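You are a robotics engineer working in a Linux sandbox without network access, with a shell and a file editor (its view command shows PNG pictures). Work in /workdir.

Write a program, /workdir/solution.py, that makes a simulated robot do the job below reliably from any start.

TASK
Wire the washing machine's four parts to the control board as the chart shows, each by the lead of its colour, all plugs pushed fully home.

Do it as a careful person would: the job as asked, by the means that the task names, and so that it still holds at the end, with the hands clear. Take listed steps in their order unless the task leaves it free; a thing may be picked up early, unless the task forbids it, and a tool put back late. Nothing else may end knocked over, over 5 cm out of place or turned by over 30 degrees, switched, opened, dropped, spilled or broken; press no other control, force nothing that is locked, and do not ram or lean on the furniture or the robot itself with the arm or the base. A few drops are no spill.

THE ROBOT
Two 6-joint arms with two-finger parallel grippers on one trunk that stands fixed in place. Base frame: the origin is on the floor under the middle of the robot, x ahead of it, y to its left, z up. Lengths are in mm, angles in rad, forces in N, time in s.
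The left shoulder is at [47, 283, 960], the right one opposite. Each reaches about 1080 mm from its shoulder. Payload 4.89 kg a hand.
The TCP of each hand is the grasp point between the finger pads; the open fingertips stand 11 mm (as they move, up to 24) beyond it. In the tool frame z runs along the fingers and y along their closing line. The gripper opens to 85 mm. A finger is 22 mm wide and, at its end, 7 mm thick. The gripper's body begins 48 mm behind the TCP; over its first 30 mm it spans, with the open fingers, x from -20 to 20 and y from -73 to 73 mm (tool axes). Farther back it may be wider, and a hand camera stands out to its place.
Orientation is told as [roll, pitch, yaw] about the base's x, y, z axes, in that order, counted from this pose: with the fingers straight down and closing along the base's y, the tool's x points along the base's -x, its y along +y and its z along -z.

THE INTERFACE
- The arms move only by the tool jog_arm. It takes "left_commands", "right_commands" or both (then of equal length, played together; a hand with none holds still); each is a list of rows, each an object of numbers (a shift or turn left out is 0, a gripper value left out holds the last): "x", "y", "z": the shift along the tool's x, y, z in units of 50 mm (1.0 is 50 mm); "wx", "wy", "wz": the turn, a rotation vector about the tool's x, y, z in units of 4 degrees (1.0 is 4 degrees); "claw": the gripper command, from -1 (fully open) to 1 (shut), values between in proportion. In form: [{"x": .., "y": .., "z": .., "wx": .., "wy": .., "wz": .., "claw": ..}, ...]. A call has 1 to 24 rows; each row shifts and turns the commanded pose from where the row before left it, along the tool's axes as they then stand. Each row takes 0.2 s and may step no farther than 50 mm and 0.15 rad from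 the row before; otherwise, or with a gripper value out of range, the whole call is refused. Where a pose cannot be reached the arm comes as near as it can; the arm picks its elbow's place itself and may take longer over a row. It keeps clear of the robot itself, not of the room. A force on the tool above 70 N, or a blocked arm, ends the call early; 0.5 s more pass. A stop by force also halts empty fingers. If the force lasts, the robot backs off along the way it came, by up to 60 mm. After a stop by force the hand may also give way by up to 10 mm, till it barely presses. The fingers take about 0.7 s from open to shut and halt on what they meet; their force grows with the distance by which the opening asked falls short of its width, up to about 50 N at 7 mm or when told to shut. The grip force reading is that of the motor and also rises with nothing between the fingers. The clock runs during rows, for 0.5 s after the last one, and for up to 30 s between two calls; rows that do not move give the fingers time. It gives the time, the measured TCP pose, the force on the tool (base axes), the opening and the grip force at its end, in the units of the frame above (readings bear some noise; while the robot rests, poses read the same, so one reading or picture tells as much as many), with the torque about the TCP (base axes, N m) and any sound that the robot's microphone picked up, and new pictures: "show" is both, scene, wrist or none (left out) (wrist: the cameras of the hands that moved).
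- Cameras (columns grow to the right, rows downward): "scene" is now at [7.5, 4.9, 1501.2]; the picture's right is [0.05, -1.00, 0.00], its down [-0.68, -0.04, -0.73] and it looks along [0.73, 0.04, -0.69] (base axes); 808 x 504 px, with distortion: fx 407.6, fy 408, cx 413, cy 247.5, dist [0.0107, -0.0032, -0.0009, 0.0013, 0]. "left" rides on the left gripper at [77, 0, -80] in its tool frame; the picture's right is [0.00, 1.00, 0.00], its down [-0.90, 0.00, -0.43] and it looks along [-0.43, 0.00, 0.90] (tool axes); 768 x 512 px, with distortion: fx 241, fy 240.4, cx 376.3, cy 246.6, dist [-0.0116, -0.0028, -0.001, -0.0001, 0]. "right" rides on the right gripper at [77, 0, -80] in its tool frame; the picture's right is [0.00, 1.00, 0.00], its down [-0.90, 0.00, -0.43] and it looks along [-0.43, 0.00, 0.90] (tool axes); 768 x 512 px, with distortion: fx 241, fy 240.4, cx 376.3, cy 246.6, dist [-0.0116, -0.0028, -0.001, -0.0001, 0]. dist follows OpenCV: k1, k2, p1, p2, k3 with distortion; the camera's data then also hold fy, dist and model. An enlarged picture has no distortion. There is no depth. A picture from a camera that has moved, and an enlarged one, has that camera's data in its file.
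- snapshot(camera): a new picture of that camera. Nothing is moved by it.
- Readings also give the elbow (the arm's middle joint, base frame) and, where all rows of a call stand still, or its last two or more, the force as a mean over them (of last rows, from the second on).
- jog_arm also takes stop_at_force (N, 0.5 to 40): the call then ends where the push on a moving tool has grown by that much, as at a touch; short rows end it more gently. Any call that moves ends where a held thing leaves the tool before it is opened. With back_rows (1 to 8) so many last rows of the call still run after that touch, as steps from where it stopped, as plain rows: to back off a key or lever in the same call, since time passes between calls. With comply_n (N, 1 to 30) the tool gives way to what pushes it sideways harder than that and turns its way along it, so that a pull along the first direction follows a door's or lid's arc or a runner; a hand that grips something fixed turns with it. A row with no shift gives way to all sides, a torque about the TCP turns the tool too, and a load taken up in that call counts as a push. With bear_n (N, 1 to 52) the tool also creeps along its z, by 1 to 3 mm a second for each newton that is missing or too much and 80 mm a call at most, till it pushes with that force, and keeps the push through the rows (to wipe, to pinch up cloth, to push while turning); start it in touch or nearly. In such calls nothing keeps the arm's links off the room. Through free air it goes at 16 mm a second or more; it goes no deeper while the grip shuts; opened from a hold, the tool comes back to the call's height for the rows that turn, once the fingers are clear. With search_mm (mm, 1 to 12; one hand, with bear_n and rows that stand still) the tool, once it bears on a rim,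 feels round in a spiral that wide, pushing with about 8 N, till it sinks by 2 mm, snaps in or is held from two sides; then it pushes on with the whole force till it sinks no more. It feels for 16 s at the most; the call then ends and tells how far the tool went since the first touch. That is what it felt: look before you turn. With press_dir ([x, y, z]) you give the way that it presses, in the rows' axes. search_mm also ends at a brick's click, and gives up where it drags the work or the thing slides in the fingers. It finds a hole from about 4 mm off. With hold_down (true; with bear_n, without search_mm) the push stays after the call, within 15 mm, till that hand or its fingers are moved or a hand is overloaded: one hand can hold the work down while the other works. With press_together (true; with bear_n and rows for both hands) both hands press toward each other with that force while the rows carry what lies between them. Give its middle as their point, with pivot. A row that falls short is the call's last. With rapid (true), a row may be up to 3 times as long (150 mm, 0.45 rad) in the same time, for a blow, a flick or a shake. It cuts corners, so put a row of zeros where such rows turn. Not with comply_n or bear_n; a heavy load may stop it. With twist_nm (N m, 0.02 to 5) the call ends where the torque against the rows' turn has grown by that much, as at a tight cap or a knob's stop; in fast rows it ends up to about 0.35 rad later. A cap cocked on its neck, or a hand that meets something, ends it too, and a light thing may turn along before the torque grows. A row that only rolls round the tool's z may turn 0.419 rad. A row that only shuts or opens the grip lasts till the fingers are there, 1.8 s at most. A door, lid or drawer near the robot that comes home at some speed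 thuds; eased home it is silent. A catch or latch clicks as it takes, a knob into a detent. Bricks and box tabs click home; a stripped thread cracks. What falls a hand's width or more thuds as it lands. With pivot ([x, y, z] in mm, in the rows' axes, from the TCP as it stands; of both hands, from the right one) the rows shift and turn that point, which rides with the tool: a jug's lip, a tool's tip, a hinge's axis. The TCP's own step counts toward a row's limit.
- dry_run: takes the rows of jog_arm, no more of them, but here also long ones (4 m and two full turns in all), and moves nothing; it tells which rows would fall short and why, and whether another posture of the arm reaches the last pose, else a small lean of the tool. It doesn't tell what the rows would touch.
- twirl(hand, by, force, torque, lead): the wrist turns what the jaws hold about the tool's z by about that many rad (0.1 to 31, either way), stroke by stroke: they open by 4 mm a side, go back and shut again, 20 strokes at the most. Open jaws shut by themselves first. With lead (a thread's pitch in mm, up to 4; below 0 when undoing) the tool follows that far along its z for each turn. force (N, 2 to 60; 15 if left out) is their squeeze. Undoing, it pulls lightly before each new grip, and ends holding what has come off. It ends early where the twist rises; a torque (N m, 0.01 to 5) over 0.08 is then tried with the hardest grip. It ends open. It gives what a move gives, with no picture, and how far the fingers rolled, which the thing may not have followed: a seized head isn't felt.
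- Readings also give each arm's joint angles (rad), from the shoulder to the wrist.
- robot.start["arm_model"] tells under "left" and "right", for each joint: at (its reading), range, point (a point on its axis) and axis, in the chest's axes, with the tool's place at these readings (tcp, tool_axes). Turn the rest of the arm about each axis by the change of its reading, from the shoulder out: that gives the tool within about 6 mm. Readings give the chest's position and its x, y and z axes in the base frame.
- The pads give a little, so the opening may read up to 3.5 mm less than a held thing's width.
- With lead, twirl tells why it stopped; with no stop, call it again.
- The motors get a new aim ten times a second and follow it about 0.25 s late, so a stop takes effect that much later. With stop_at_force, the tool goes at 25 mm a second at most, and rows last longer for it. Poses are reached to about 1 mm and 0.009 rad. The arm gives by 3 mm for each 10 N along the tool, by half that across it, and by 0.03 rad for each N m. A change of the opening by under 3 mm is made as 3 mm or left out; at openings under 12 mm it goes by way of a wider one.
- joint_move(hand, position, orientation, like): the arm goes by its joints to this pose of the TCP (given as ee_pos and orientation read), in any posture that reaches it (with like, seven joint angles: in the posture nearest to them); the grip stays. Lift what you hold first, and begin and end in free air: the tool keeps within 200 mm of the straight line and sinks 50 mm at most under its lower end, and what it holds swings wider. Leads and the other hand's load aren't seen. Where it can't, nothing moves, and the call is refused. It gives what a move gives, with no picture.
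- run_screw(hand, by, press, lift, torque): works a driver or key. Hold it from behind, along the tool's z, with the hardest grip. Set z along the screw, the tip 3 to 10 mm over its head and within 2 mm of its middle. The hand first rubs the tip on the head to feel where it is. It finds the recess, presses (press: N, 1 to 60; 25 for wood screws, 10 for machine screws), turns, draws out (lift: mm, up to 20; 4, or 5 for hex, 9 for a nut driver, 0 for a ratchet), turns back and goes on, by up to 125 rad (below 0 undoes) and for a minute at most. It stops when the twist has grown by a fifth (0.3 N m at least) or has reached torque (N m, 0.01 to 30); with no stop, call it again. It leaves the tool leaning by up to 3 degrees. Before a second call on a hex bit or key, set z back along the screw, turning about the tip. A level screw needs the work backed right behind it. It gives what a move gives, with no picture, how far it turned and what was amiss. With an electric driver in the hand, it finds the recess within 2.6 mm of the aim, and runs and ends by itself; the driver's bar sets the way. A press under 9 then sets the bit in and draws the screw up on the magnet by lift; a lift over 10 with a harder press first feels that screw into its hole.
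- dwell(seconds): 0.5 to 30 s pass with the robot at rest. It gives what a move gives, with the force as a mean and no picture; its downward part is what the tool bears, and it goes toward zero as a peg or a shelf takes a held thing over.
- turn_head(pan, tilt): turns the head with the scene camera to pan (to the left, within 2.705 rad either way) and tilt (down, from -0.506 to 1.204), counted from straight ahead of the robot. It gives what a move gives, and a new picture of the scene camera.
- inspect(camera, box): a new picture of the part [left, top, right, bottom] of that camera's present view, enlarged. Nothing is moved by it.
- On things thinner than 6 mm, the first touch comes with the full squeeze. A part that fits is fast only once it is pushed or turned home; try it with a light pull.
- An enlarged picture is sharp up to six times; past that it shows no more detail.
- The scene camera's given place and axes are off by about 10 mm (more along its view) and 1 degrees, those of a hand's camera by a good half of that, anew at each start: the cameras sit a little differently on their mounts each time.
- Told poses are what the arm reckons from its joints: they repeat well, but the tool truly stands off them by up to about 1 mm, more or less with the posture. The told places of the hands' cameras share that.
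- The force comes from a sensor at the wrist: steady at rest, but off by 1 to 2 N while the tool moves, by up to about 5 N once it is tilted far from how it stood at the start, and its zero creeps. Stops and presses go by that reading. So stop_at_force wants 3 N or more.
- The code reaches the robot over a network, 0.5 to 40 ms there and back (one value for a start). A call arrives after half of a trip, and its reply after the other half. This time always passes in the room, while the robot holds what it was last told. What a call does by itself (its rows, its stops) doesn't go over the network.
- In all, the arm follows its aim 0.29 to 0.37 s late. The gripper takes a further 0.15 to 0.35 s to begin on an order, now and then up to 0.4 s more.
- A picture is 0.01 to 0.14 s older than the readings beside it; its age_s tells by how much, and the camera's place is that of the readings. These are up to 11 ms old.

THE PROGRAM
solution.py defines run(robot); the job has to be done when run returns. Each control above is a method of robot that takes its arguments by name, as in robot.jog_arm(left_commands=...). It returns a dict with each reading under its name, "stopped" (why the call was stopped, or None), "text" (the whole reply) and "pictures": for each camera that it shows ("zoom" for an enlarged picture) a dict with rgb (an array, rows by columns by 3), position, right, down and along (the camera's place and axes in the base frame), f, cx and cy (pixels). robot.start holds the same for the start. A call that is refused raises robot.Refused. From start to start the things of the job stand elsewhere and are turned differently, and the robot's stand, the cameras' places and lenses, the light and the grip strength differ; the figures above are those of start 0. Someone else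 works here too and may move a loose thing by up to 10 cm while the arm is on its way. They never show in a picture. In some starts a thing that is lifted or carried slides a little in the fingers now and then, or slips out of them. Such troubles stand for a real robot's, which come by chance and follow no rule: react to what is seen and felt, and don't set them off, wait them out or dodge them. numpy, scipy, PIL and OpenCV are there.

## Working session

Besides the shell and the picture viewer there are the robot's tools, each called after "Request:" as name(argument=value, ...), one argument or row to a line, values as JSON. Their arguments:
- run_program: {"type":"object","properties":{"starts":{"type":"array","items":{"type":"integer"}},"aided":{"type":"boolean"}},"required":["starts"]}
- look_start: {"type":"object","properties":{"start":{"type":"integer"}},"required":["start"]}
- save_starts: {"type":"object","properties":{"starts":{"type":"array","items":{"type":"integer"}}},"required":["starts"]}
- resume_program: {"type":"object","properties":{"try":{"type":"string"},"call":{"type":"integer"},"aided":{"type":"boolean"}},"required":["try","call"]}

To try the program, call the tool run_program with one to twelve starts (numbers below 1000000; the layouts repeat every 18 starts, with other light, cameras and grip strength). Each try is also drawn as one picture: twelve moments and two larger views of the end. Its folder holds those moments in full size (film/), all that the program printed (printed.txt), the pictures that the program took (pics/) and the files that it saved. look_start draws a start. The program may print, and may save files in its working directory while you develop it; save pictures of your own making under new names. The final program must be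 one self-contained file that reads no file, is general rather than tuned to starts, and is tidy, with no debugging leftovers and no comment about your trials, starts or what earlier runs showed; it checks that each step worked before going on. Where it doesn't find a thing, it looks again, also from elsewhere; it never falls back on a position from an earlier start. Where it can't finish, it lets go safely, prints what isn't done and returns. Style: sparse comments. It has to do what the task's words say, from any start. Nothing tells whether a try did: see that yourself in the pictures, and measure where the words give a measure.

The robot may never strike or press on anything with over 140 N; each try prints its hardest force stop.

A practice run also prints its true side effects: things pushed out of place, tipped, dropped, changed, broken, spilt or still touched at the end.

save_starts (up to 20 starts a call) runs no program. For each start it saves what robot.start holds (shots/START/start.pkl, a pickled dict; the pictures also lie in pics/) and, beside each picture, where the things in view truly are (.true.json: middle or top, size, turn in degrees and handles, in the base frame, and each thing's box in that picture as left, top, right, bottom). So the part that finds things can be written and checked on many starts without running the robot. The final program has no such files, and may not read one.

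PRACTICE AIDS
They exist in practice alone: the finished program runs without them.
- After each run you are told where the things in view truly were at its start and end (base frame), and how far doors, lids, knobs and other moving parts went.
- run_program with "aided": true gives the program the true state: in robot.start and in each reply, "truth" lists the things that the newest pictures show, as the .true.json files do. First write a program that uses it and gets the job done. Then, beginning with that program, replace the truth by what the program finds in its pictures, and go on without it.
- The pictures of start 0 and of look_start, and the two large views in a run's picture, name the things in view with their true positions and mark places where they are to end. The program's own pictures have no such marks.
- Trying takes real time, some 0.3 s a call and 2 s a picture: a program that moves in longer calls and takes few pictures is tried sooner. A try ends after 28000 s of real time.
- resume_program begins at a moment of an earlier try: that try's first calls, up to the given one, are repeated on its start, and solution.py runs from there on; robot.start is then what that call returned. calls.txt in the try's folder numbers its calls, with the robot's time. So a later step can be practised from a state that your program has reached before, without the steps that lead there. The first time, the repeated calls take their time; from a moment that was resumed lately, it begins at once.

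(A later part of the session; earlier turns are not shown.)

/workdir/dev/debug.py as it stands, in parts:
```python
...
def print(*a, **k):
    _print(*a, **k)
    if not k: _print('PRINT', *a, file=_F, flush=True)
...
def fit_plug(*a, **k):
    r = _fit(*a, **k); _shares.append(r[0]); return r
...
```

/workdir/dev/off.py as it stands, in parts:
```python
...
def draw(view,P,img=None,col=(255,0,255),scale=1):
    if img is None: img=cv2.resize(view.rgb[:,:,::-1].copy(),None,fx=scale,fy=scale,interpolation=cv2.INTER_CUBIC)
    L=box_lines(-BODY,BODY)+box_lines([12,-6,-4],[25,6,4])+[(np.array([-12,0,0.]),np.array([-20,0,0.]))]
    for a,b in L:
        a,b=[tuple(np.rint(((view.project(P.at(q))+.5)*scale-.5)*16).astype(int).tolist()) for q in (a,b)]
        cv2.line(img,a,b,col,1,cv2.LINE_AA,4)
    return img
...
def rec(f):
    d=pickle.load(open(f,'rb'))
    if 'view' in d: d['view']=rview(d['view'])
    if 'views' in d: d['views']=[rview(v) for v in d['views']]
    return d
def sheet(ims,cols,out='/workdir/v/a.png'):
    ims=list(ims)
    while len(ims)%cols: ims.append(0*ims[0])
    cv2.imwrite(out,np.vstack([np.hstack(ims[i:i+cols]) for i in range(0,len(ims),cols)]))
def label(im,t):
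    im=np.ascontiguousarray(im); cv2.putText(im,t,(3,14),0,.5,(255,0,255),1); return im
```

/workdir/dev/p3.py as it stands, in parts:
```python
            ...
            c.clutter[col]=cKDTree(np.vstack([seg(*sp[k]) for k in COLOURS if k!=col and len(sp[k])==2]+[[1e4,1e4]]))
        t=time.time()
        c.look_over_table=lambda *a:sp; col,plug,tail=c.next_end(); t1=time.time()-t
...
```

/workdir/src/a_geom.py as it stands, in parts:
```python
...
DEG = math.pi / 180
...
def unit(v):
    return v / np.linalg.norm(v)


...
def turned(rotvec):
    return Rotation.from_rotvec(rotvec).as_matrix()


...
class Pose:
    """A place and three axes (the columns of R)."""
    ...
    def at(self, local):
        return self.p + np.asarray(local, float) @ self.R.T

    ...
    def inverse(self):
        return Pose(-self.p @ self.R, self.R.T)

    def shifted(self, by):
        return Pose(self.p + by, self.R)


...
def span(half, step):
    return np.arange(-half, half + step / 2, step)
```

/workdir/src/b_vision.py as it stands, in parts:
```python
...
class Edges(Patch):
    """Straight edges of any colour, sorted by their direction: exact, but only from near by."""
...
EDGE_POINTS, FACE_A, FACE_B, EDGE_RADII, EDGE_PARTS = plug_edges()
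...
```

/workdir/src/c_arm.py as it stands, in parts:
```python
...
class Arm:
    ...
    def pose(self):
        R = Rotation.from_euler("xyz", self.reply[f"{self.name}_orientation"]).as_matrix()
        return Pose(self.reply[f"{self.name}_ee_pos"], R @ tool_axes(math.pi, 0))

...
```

View /workdir/v/a.png

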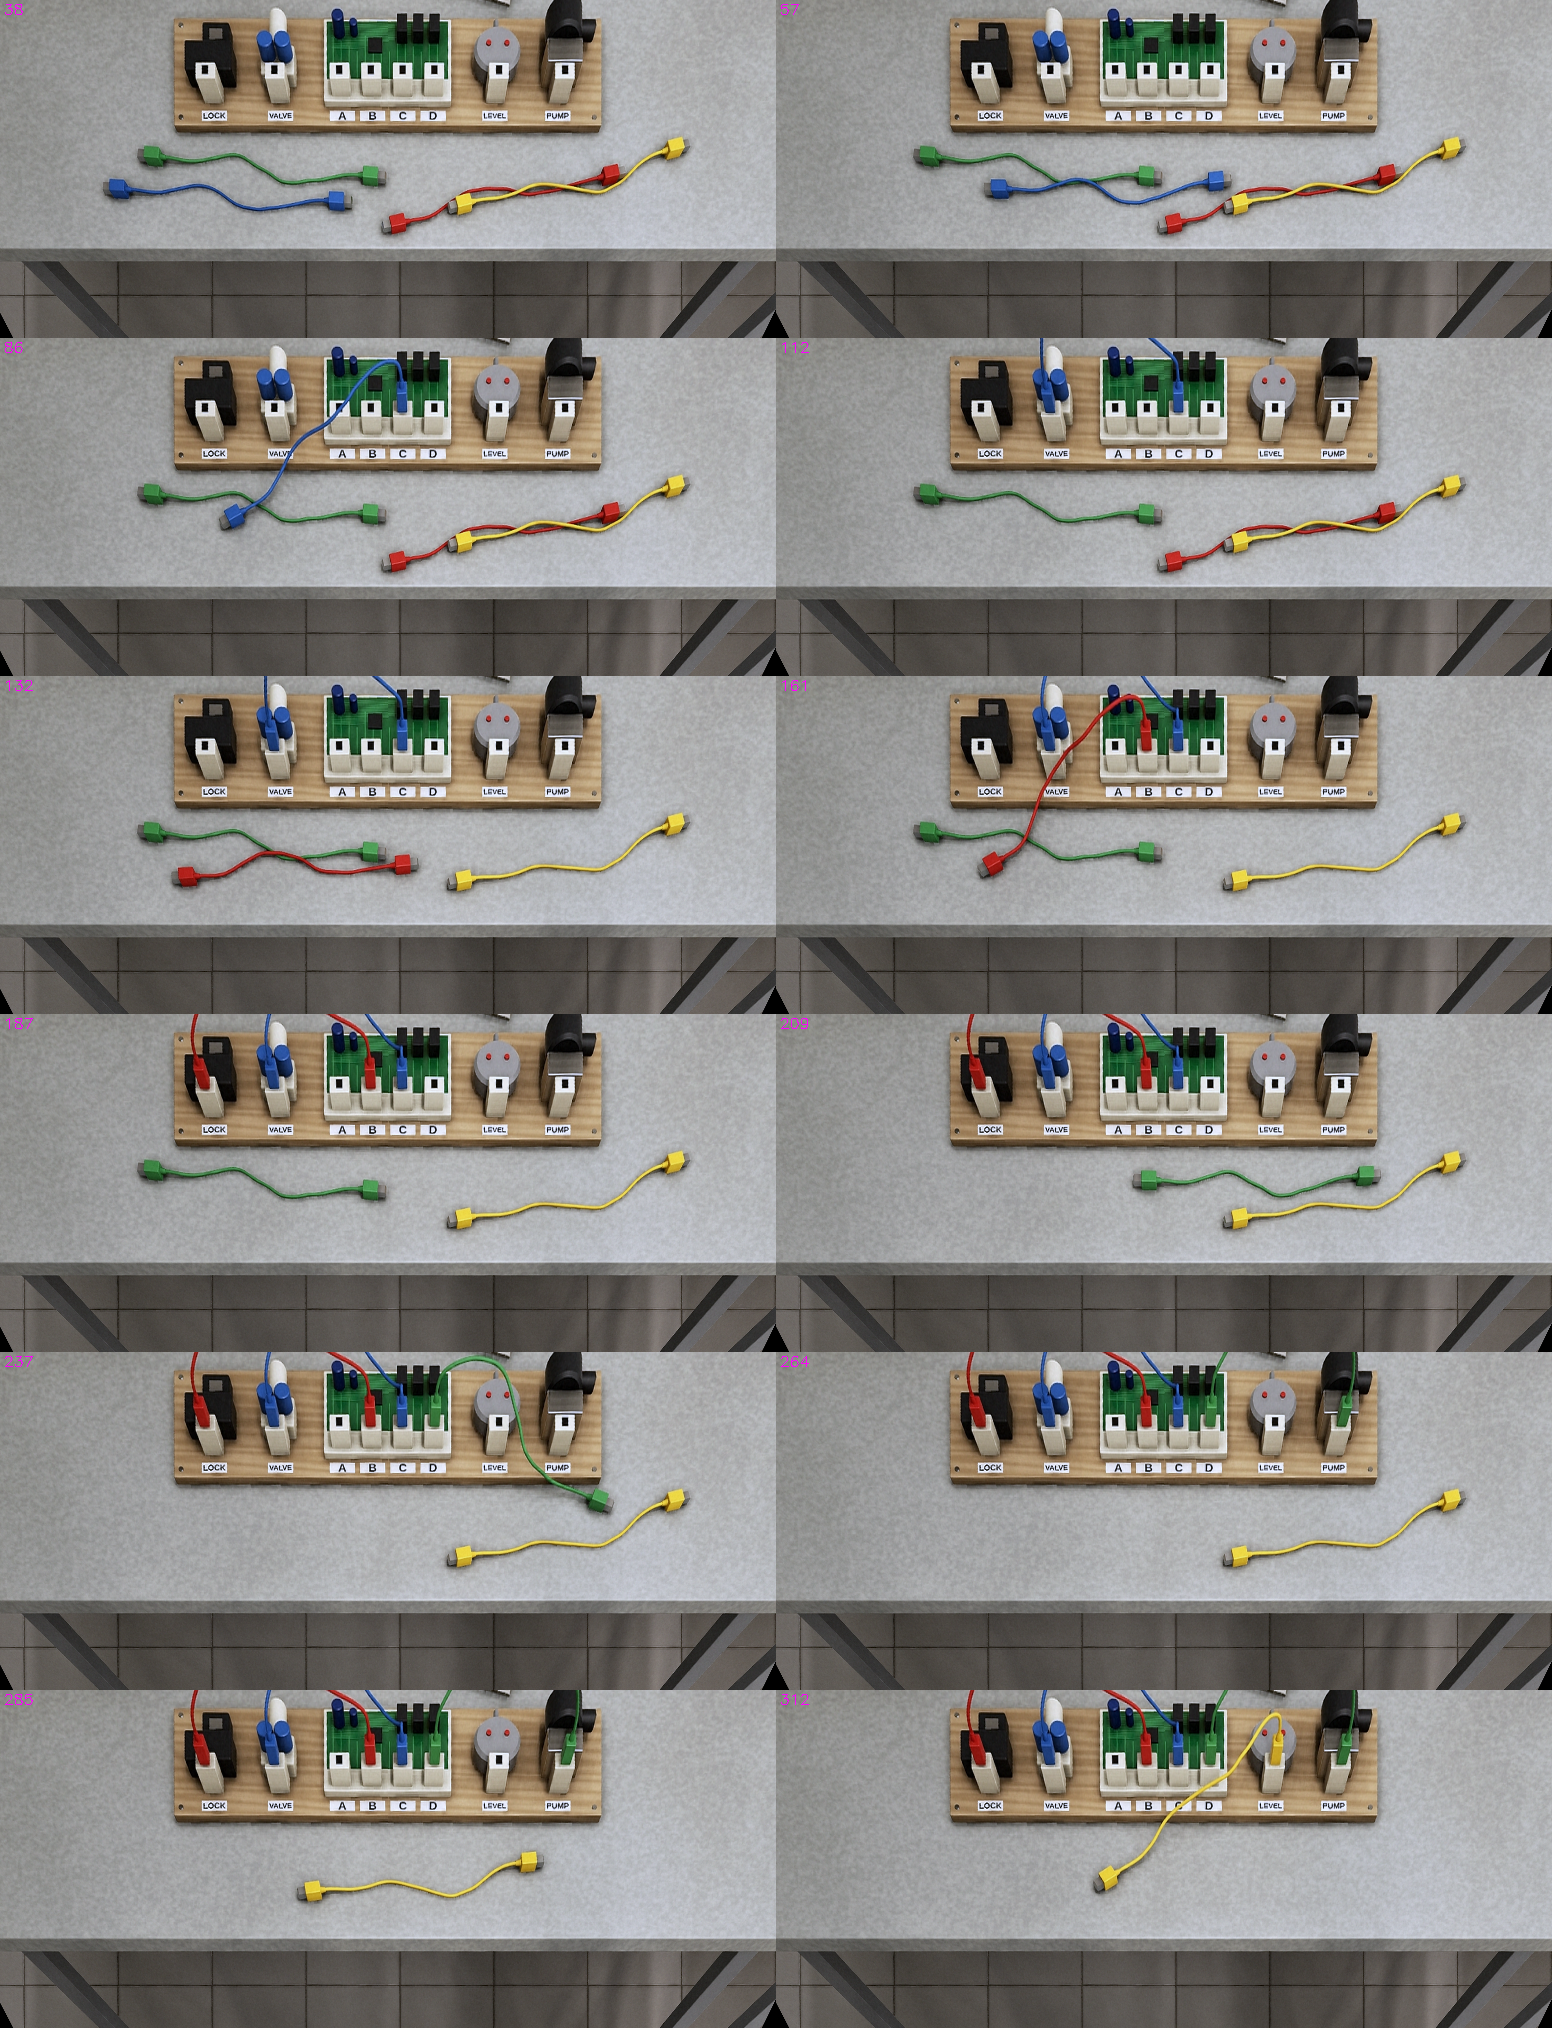

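```bash
cd /workdir && awk '/^\[57 /,/^\[86 /' runs/018_start3/trace.txt | cut -c1-220; echo; awk '/^\[59 /,/^\[92 /' runs/018_start4/trace.txt | cut -c1-220
cat > dev/h6.py <<'EOF'
exec(open('/workdir/dev/off.py').read())
ims=[]
for f in sys.argv[1:]:
    d=rec(f); v=d['view']; T=Pose(*d['tool']); G=Pose(*d['grip'])
    im=draw(v,T@G,scale=1); ims.append(label(cv2.resize(im,(768,512)),f[5:]))
sheet(ims,2)
EOF
python3 dev/h6.py runs/018_start3/rec_07*held.pkl runs/018_start4/rec_07*held.pkl runs/018_start0/rec_152*held.pkl runs/018_start0/rec_179*held.pkl
```

```text
[57 132s] look_over_table  -> r:(-120,-355,8|-77,-0,-0)(-197,-15,8|102,0,-0) y:(-78,-457,7|-76,-0,-0)(-166,-121,7|105,0,-0) g:(-90,375,8|85,0,0)(-121,28,7|-95,0,0) b:(-142,263,7|90,-0,-0)(-129,-83,8|-84,0,0)
[57 132s] ATTEMPT (blue, (-129,-83,8|-84,0,0), (-142,263,7|90,-0,-0))
[63 149s] locate ((-129,-82,8|-85,0,0), 0.71) 
[63 149s] Move(2.4 r46w18 4)
[66 159s] look_again  -> [-0.8 -1.4  0. ] 0.83 
[69 164s] pick  -> r46w18 open 18.0 F 41.2 dgrip [ 0.8 -0.  -0.3]
[72 171s] measure_grip  -> [-0.1 -0.  26.4] 44.0 => [ 1.1  0.6 27.3] 44.0 0.48 open 18.0 
      [75]  [890.1  -2.8 831.3] F [-0.8 -0.6  0.3] o 18.0 stopped in row 10 (right hand): the force on the tool changed by as much as was asked; the
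      [76] 20 [889.8   1.  826.8] F [-1.8 -1.6  1.3] o 18.0 the right tool went since the first touch: [-0.2, 3.9, -4.6] / stopped in row 3 (right hand): it sank and bears again, or is held from two sides; the com
[76 193s] enter  -> True tip [-0.   6.7 -4.1] spare 67
      [77] 30 [890.2   0.3 825.1] F [-7.5 -3.7 28.3] o 18.0 
      [78] 42 [890.3  -0.5 824. ] F [-12.8  -5.3  41.6] o 18.0 
      [79] 52 [890.1  -1.5 811. ] F [-13.4  -6.8  41.9] o 18.0 heard: snap
[83 209s] push_home  -> 4 snap True
[86 214s] look_over_table  -> r:(-120,-355,8|-77,0,-0)(-197,-16,8|102,0,-0) y:(-78,-457,7|-75,-0,-0)(-166,-121,7|104,0,-0) g:(-90,375,8|85,0,-0)(-121,28,7|-95,0,0) b:(-125,245,7|120,0,-0)

[59 136s] look_over_table  -> r:(-158,282,7|103,-0,-0)(-112,-60,7|-89,-0,0) y:(-81,-470,7|-71,1,0)(-170,-135,7|104,0,-0) g:(-128,316,8|91,-0,-0)(-128,-32,8|-90,-0,-0) b:(-35,445,7|68,0,-0)(-162,120,7|-111,0,-0)
[59 136s] ATTEMPT (red, (-112,-60,7|-89,-0,0), (-158,282,7|103,-0,-0))
[65 152s] locate ((-112,-60,8|-90,0,0), 0.68) 
[65 152s] Move(3.4 r52w18 3)
[68 160s] look_again  -> [-0.8  0.1 -0. ] 0.87 
      [70]  [727.8 -50.7 772.2] F [-8.6  0.6  0.1] o 30.0 stopped in row 7 (right hand): the force on the tool changed by as much as was asked; the 
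[71 166s] pick  -> r52w18 open 18.0 F 40.8 dgrip [-2.8 -0.   3.4]
[74 172s] measure_grip  -> [-7.6 -0.  31.6] 38.0 => [-7.6 -0.5 31.6] 38.0 0.76 open 18.0 
      [77]  [840.3 -11.8 830.2] F [ 2.2  0.3 -0.5] o 18.0 stopped in row 9 (right hand): the force on the tool changed by as much as was asked; the 
      [78] 20 [840.4 -14.3 822.6] F [3.5 1.8 1.5] o 18.0 the right tool went since the first touch: [0.1, -2.2, -7.8] / stopped in row 3 (right hand): it sank and bears again, or is held from two sides; the com
[78 184s] enter  -> True tip [-0.5 -0.5 -7.8] spare 104
      [79] 30 [840.3 -14.8 821.8] F [-5.1 -2.8 30.1] o 18.0 
      [80] 42 [840.5 -14.9 821.3] F [-7.7 -1.2 42.1] o 18.0 
      [81] 52 [840.7 -14.6 809.7] F [-7.8 -1.7 41.2] o 18.0 
[88 210s] gap_under  -> 3 5.71 0.66
[88 210s] is_home (3, red) -> False
[88 210s] push_home TROUBLE the red plug hasn't gone home
PRINT the red plug hasn't gone home
[92 219s] look_over_table  -> r:(-146,272,8|124,0,-0)(0,24,62|0,-90,90) y:(-81,-470,8|-73,1,0)(-170,-135,7|104,0,-0) g:(-128,316,8|90,-0,0)(-127,-31,8|-89,0,-0) b:(-35,445,7|68,0,-0)(-162,120,7|-112,0,0)
```

View /workdir/v/a.png

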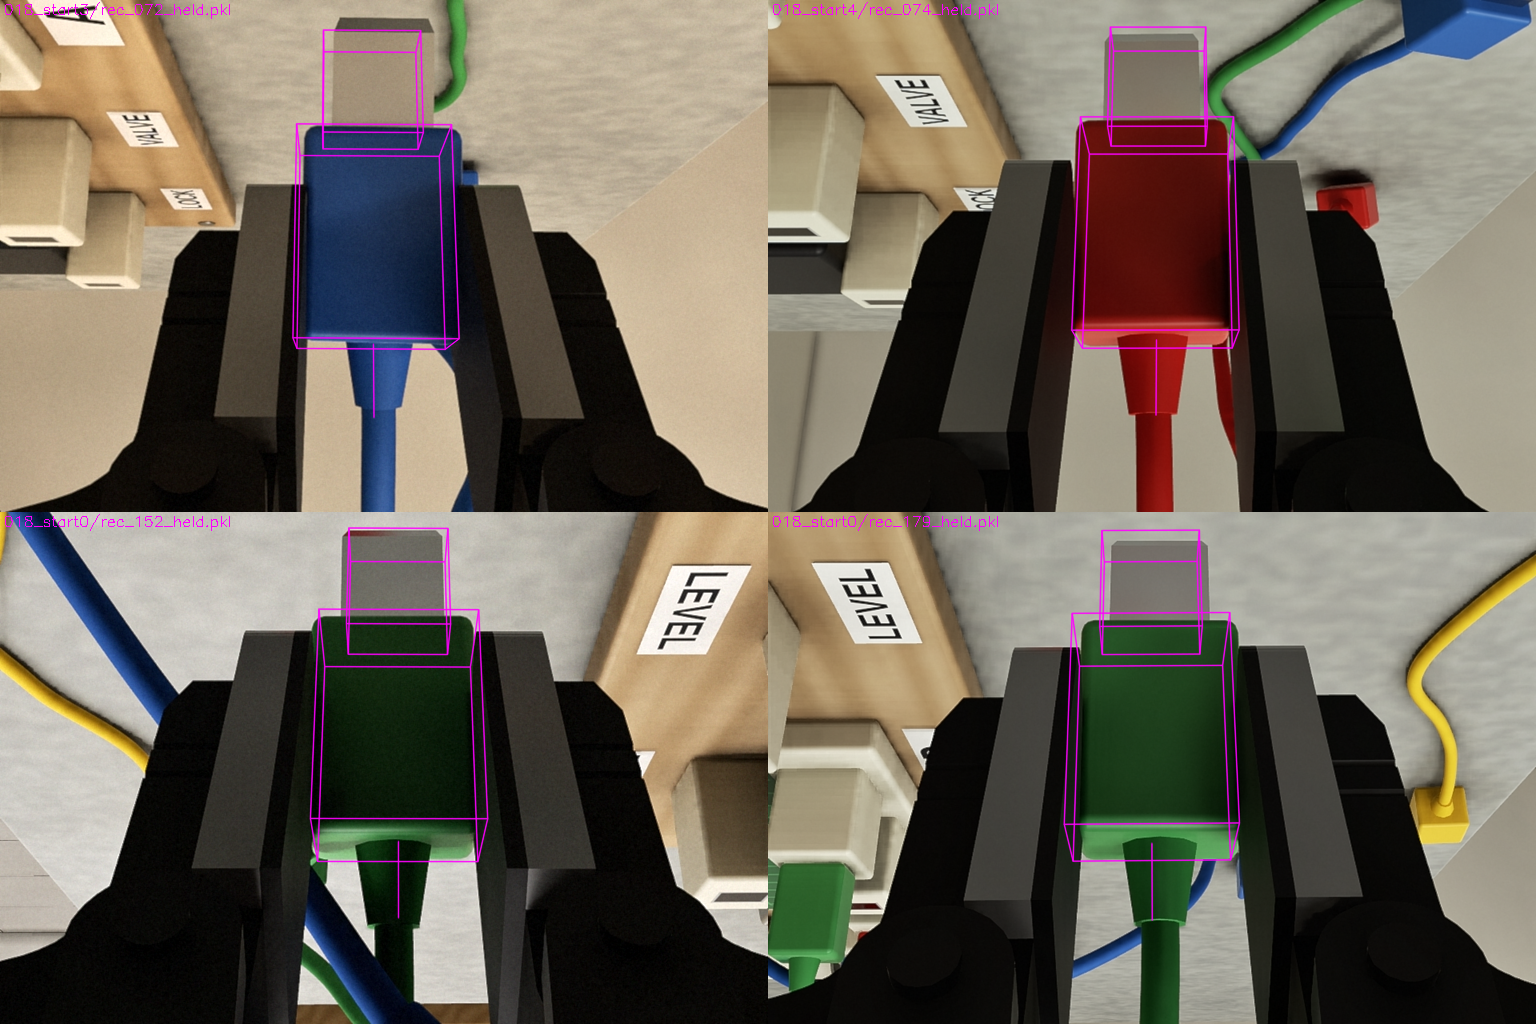

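```bash
cd /workdir && cat > dev/h7.py <<'EOF'
exec(open('/workdir/dev/off.py').read())
for f in sorted(glob.glob('runs/01[5-8]*/rec_*held.pkl')):
    d=rec(f); view=d['view']; T=Pose(*d['tool']); grip=Pose(*d['grip']); held=T@grip
    closing=T.R[:,1]; across=unit(np.cross(closing, held.p-view.pose.p)); A=np.column_stack([across, closing, np.cross(across, closing)])
    pinched = (EDGE_PARTS == "body") & (abs(np.cross(FACE_A, FACE_B) @ grip.R[1]) < 0.5)
    E=[Edges(view,held.p)]
    a,sa=fit_plug(E,[held.shifted(across*s) for s in span(10,1)],[10,1,.05,.005,.005,.005],A,1.0-pinched)[0]
    t=time.time()
    pivot=T.at([0,0,20])
    G=[Pose(pivot+turned(closing*p*DEG)@(held.p-pivot)+across*s,turned(closing*p*DEG)@held.R) for s in span(6,1) for p in span(24,4)]
    b,sb=fit_plug(E,G,[10,1,1.0,.005,.2,.005],A,1.0-pinched)[0]
    ga,gb=T.inverse()@a,T.inverse()@b
    pit=lambda P:math.atan2(P.R[0,0],P.R[2,0])/DEG
    tip=(b.at(X*25)-a.at(X*25))@held.R
    print(f[5:-9],f"{pit(grip):.0f} {sa:.2f} {sb:.2f} dpitch {pit(gb)-pit(grip):5.1f} dtip {tip.round(1)} {time.time()-t:.1f}s")
EOF
python3 dev/h7.py
cat > dev/p4.py <<'EOF'
s=open('/workdir/dev/p3.py').read().replace("t=time.time()","t=time.time(); c.setbacks['yellow']=-30")
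exec(s)
EOF
python3 dev/p4.py 3 11 15
```

```text
017_start9/rec_054 38 0.84 0.84 dpitch   0.0 dtip [ 0.  0. -0.] 0.1s
017_start9/rec_080 32 0.64 0.72 dpitch   2.3 dtip [ 0.3 -0.   0.5] 0.1s
017_start9/rec_107 44 0.74 0.76 dpitch  -0.5 dtip [ 0.2  0.  -0.9] 0.1s
017_start9/rec_133 38 0.85 0.86 dpitch  -0.1 dtip [-0.  0. -0.] 0.1s
017_start9/rec_181 38 0.90 0.90 dpitch  -0.2 dtip [-0. -0.  0.] 0.1s
017_start9/rec_207 32 0.64 0.73 dpitch   3.2 dtip [ 0.3 -0.   0.9] 0.1s
017_start9/rec_256 32 0.82 0.85 dpitch   2.6 dtip [-0.3  0.   1.7] 0.1s
017_start9/rec_282 32 0.83 0.83 dpitch  -0.1 dtip [ 0. -0. -0.] 0.1s
018_start0/rec_074 44 0.76 0.77 dpitch   0.0 dtip [ 0.1 -0.  -0.4] 0.1s
018_start0/rec_101 32 0.70 0.75 dpitch   2.7 dtip [-0.1  0.1  1.3] 0.1s
018_start0/rec_152 32 0.74 0.88 dpitch   4.7 dtip [-0.4  0.   2.7] 0.1s
018_start0/rec_179 32 0.83 0.85 dpitch   0.3 dtip [ 0.1 -0.  -0.2] 0.1s
018_start0/rec_206 32 0.87 0.88 dpitch   0.3 dtip [ 0.1  0.  -0.1] 0.1s
018_start0/rec_231 32 0.75 0.78 dpitch   2.5 dtip [-0.   0.   1.2] 0.1s
018_start0/rec_258 32 0.84 0.87 dpitch   1.7 dtip [-0.  -0.   0.7] 0.1s
018_start3/rec_072 44 0.48 0.80 dpitch  14.4 dtip [-1.4 -0.3  6.7] 0.1s
018_start3/rec_101 32 0.69 0.76 dpitch   2.2 dtip [0.3 0.  0.5] 0.1s
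018_start3/rec_149 56 0.86 0.89 dpitch   0.9 dtip [ 0.1 -0.   0.2] 0.1s
018_start3/rec_176 32 0.73 0.83 dpitch   2.7 dtip [0.3 0.  0.7] 0.1s
018_start3/rec_225 50 0.75 0.80 dpitch   0.5 dtip [ 0.3  0.  -0.8] 0.1s
018_start3/rec_252 38 0.78 0.78 dpitch   0.4 dtip [-0.1  0.   0.6] 0.1s
018_start3/rec_301 32 0.80 0.83 dpitch   3.2 dtip [-0.4  0.1  2.3] 0.1s
018_start3/rec_328 -54 0.80 0.82 dpitch  -0.5 dtip [ 0.6 -0.  -0. ] 0.1s
018_start4/rec_074 38 0.76 0.79 dpitch  -0.0 dtip [ 0.1  0.  -0.5] 0.1s
018_start4/rec_205 38 0.86 0.87 dpitch  -0.5 dtip [ 0.1 -0.  -0.4] 0.1s
018_start4/rec_231 32 0.79 0.79 dpitch   0.6 dtip [-0.   0.   0.3] 0.1s
018_start4/rec_258 32 0.77 0.79 dpitch  -0.0 dtip [ 0.1 -0.  -0.3] 0.1s
018_start4/rec_284 50 0.86 0.86 dpitch  -0.1 dtip [-0. -0. -0.] 0.1s
018_start4/rec_332 32 0.84 0.88 dpitch  -0.6 dtip [ 0.3  0.  -0.7] 0.1s
018_start4/rec_358 44 0.75 0.84 dpitch   0.7 dtip [ 0.3  0.  -0.9] 0.1s
018_start4/rec_517 32 0.88 0.90 dpitch  -0.0 dtip [ 0.1 -0.  -0.3] 0.1s
018_start4/rec_544 32 0.59 0.65 dpitch   5.9 dtip [-0.  -0.1  2.6] 0.1s

== 3 [890.  39.] y(-166,-121,104) r15 6.3 S(-160,40,99) | y(-160,40,99) l46 3.8 >2 | y(-112,-183,-126) r30f 3.1 >6 | b(-161,83,-93) l15 4.7 S(-160,-120,-92) | b(-160,-120,-92) r58 3.2 >4 | b(-150,210,135) l40 0.8 >1 | r(-197,-15,102) l15 3.6 S(-160,280,93) | r(-144,-68,-87) r40 1.9 >3 | r(-155,255,136) l46 0.6 >0 | g(-121,28,-95) l15 4.3 S(-160,-200,-96) | g(-160,-200,-96) r58 2.7 >7 | g(-125,-21,129) r40 2.9 >5 SPIN141 | 
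== 11 [840. -10.] y(-176,-98,98) l15 4.5 S(-130,160,95) | y(-130,160,95) l58 2.9 >2 | y(-109,-184,-125) r40 1.7 >6 | r(-117,-70,91) r15 3.2 S(-100,280,89) | r(-107,-68,-91) r52 1.5 >3 | r(-109,280,125) l52 1.0 >0 | g(-192,-3,-100) r15 3.2 S(-160,-320,-92) | g(-147,28,88) l58 1.5 >5 | g(-158,-301,-137) r58 0.2 >7 | b(-166,69,-98) l15 2.0 S(-160,-80,-90) | b(-160,-80,-90) r58 0.5 >4 | b(-141,216,132) l46 0.5 >1 | 
== 15 [841. -10.] y(-138,-107,88) r15 4.4 S(-130,40,88) | y(-130,40,88) l52 2.1 >2 | y(-131,-173,-130) r46 1.7 >6 | b(-180,53,-94) l15 2.0 S(-160,-80,-90) | b(-160,-80,-90) r58 0.5 >4 | b(-140,216,132) l46 0.5 >1 | r(-116,-31,90) l15 2.3 S(-160,320,94) | r(-138,-27,-86) r58 0.6 >3 | r(-139,265,132) l52 0.3 >0 | g(-110,92,-98) r15 3.8 S(-160,-320,-96) | g(-125,26,84) l58 1.7 >5 | g(-157,-301,-136) r58 0.2 >7 | 
```

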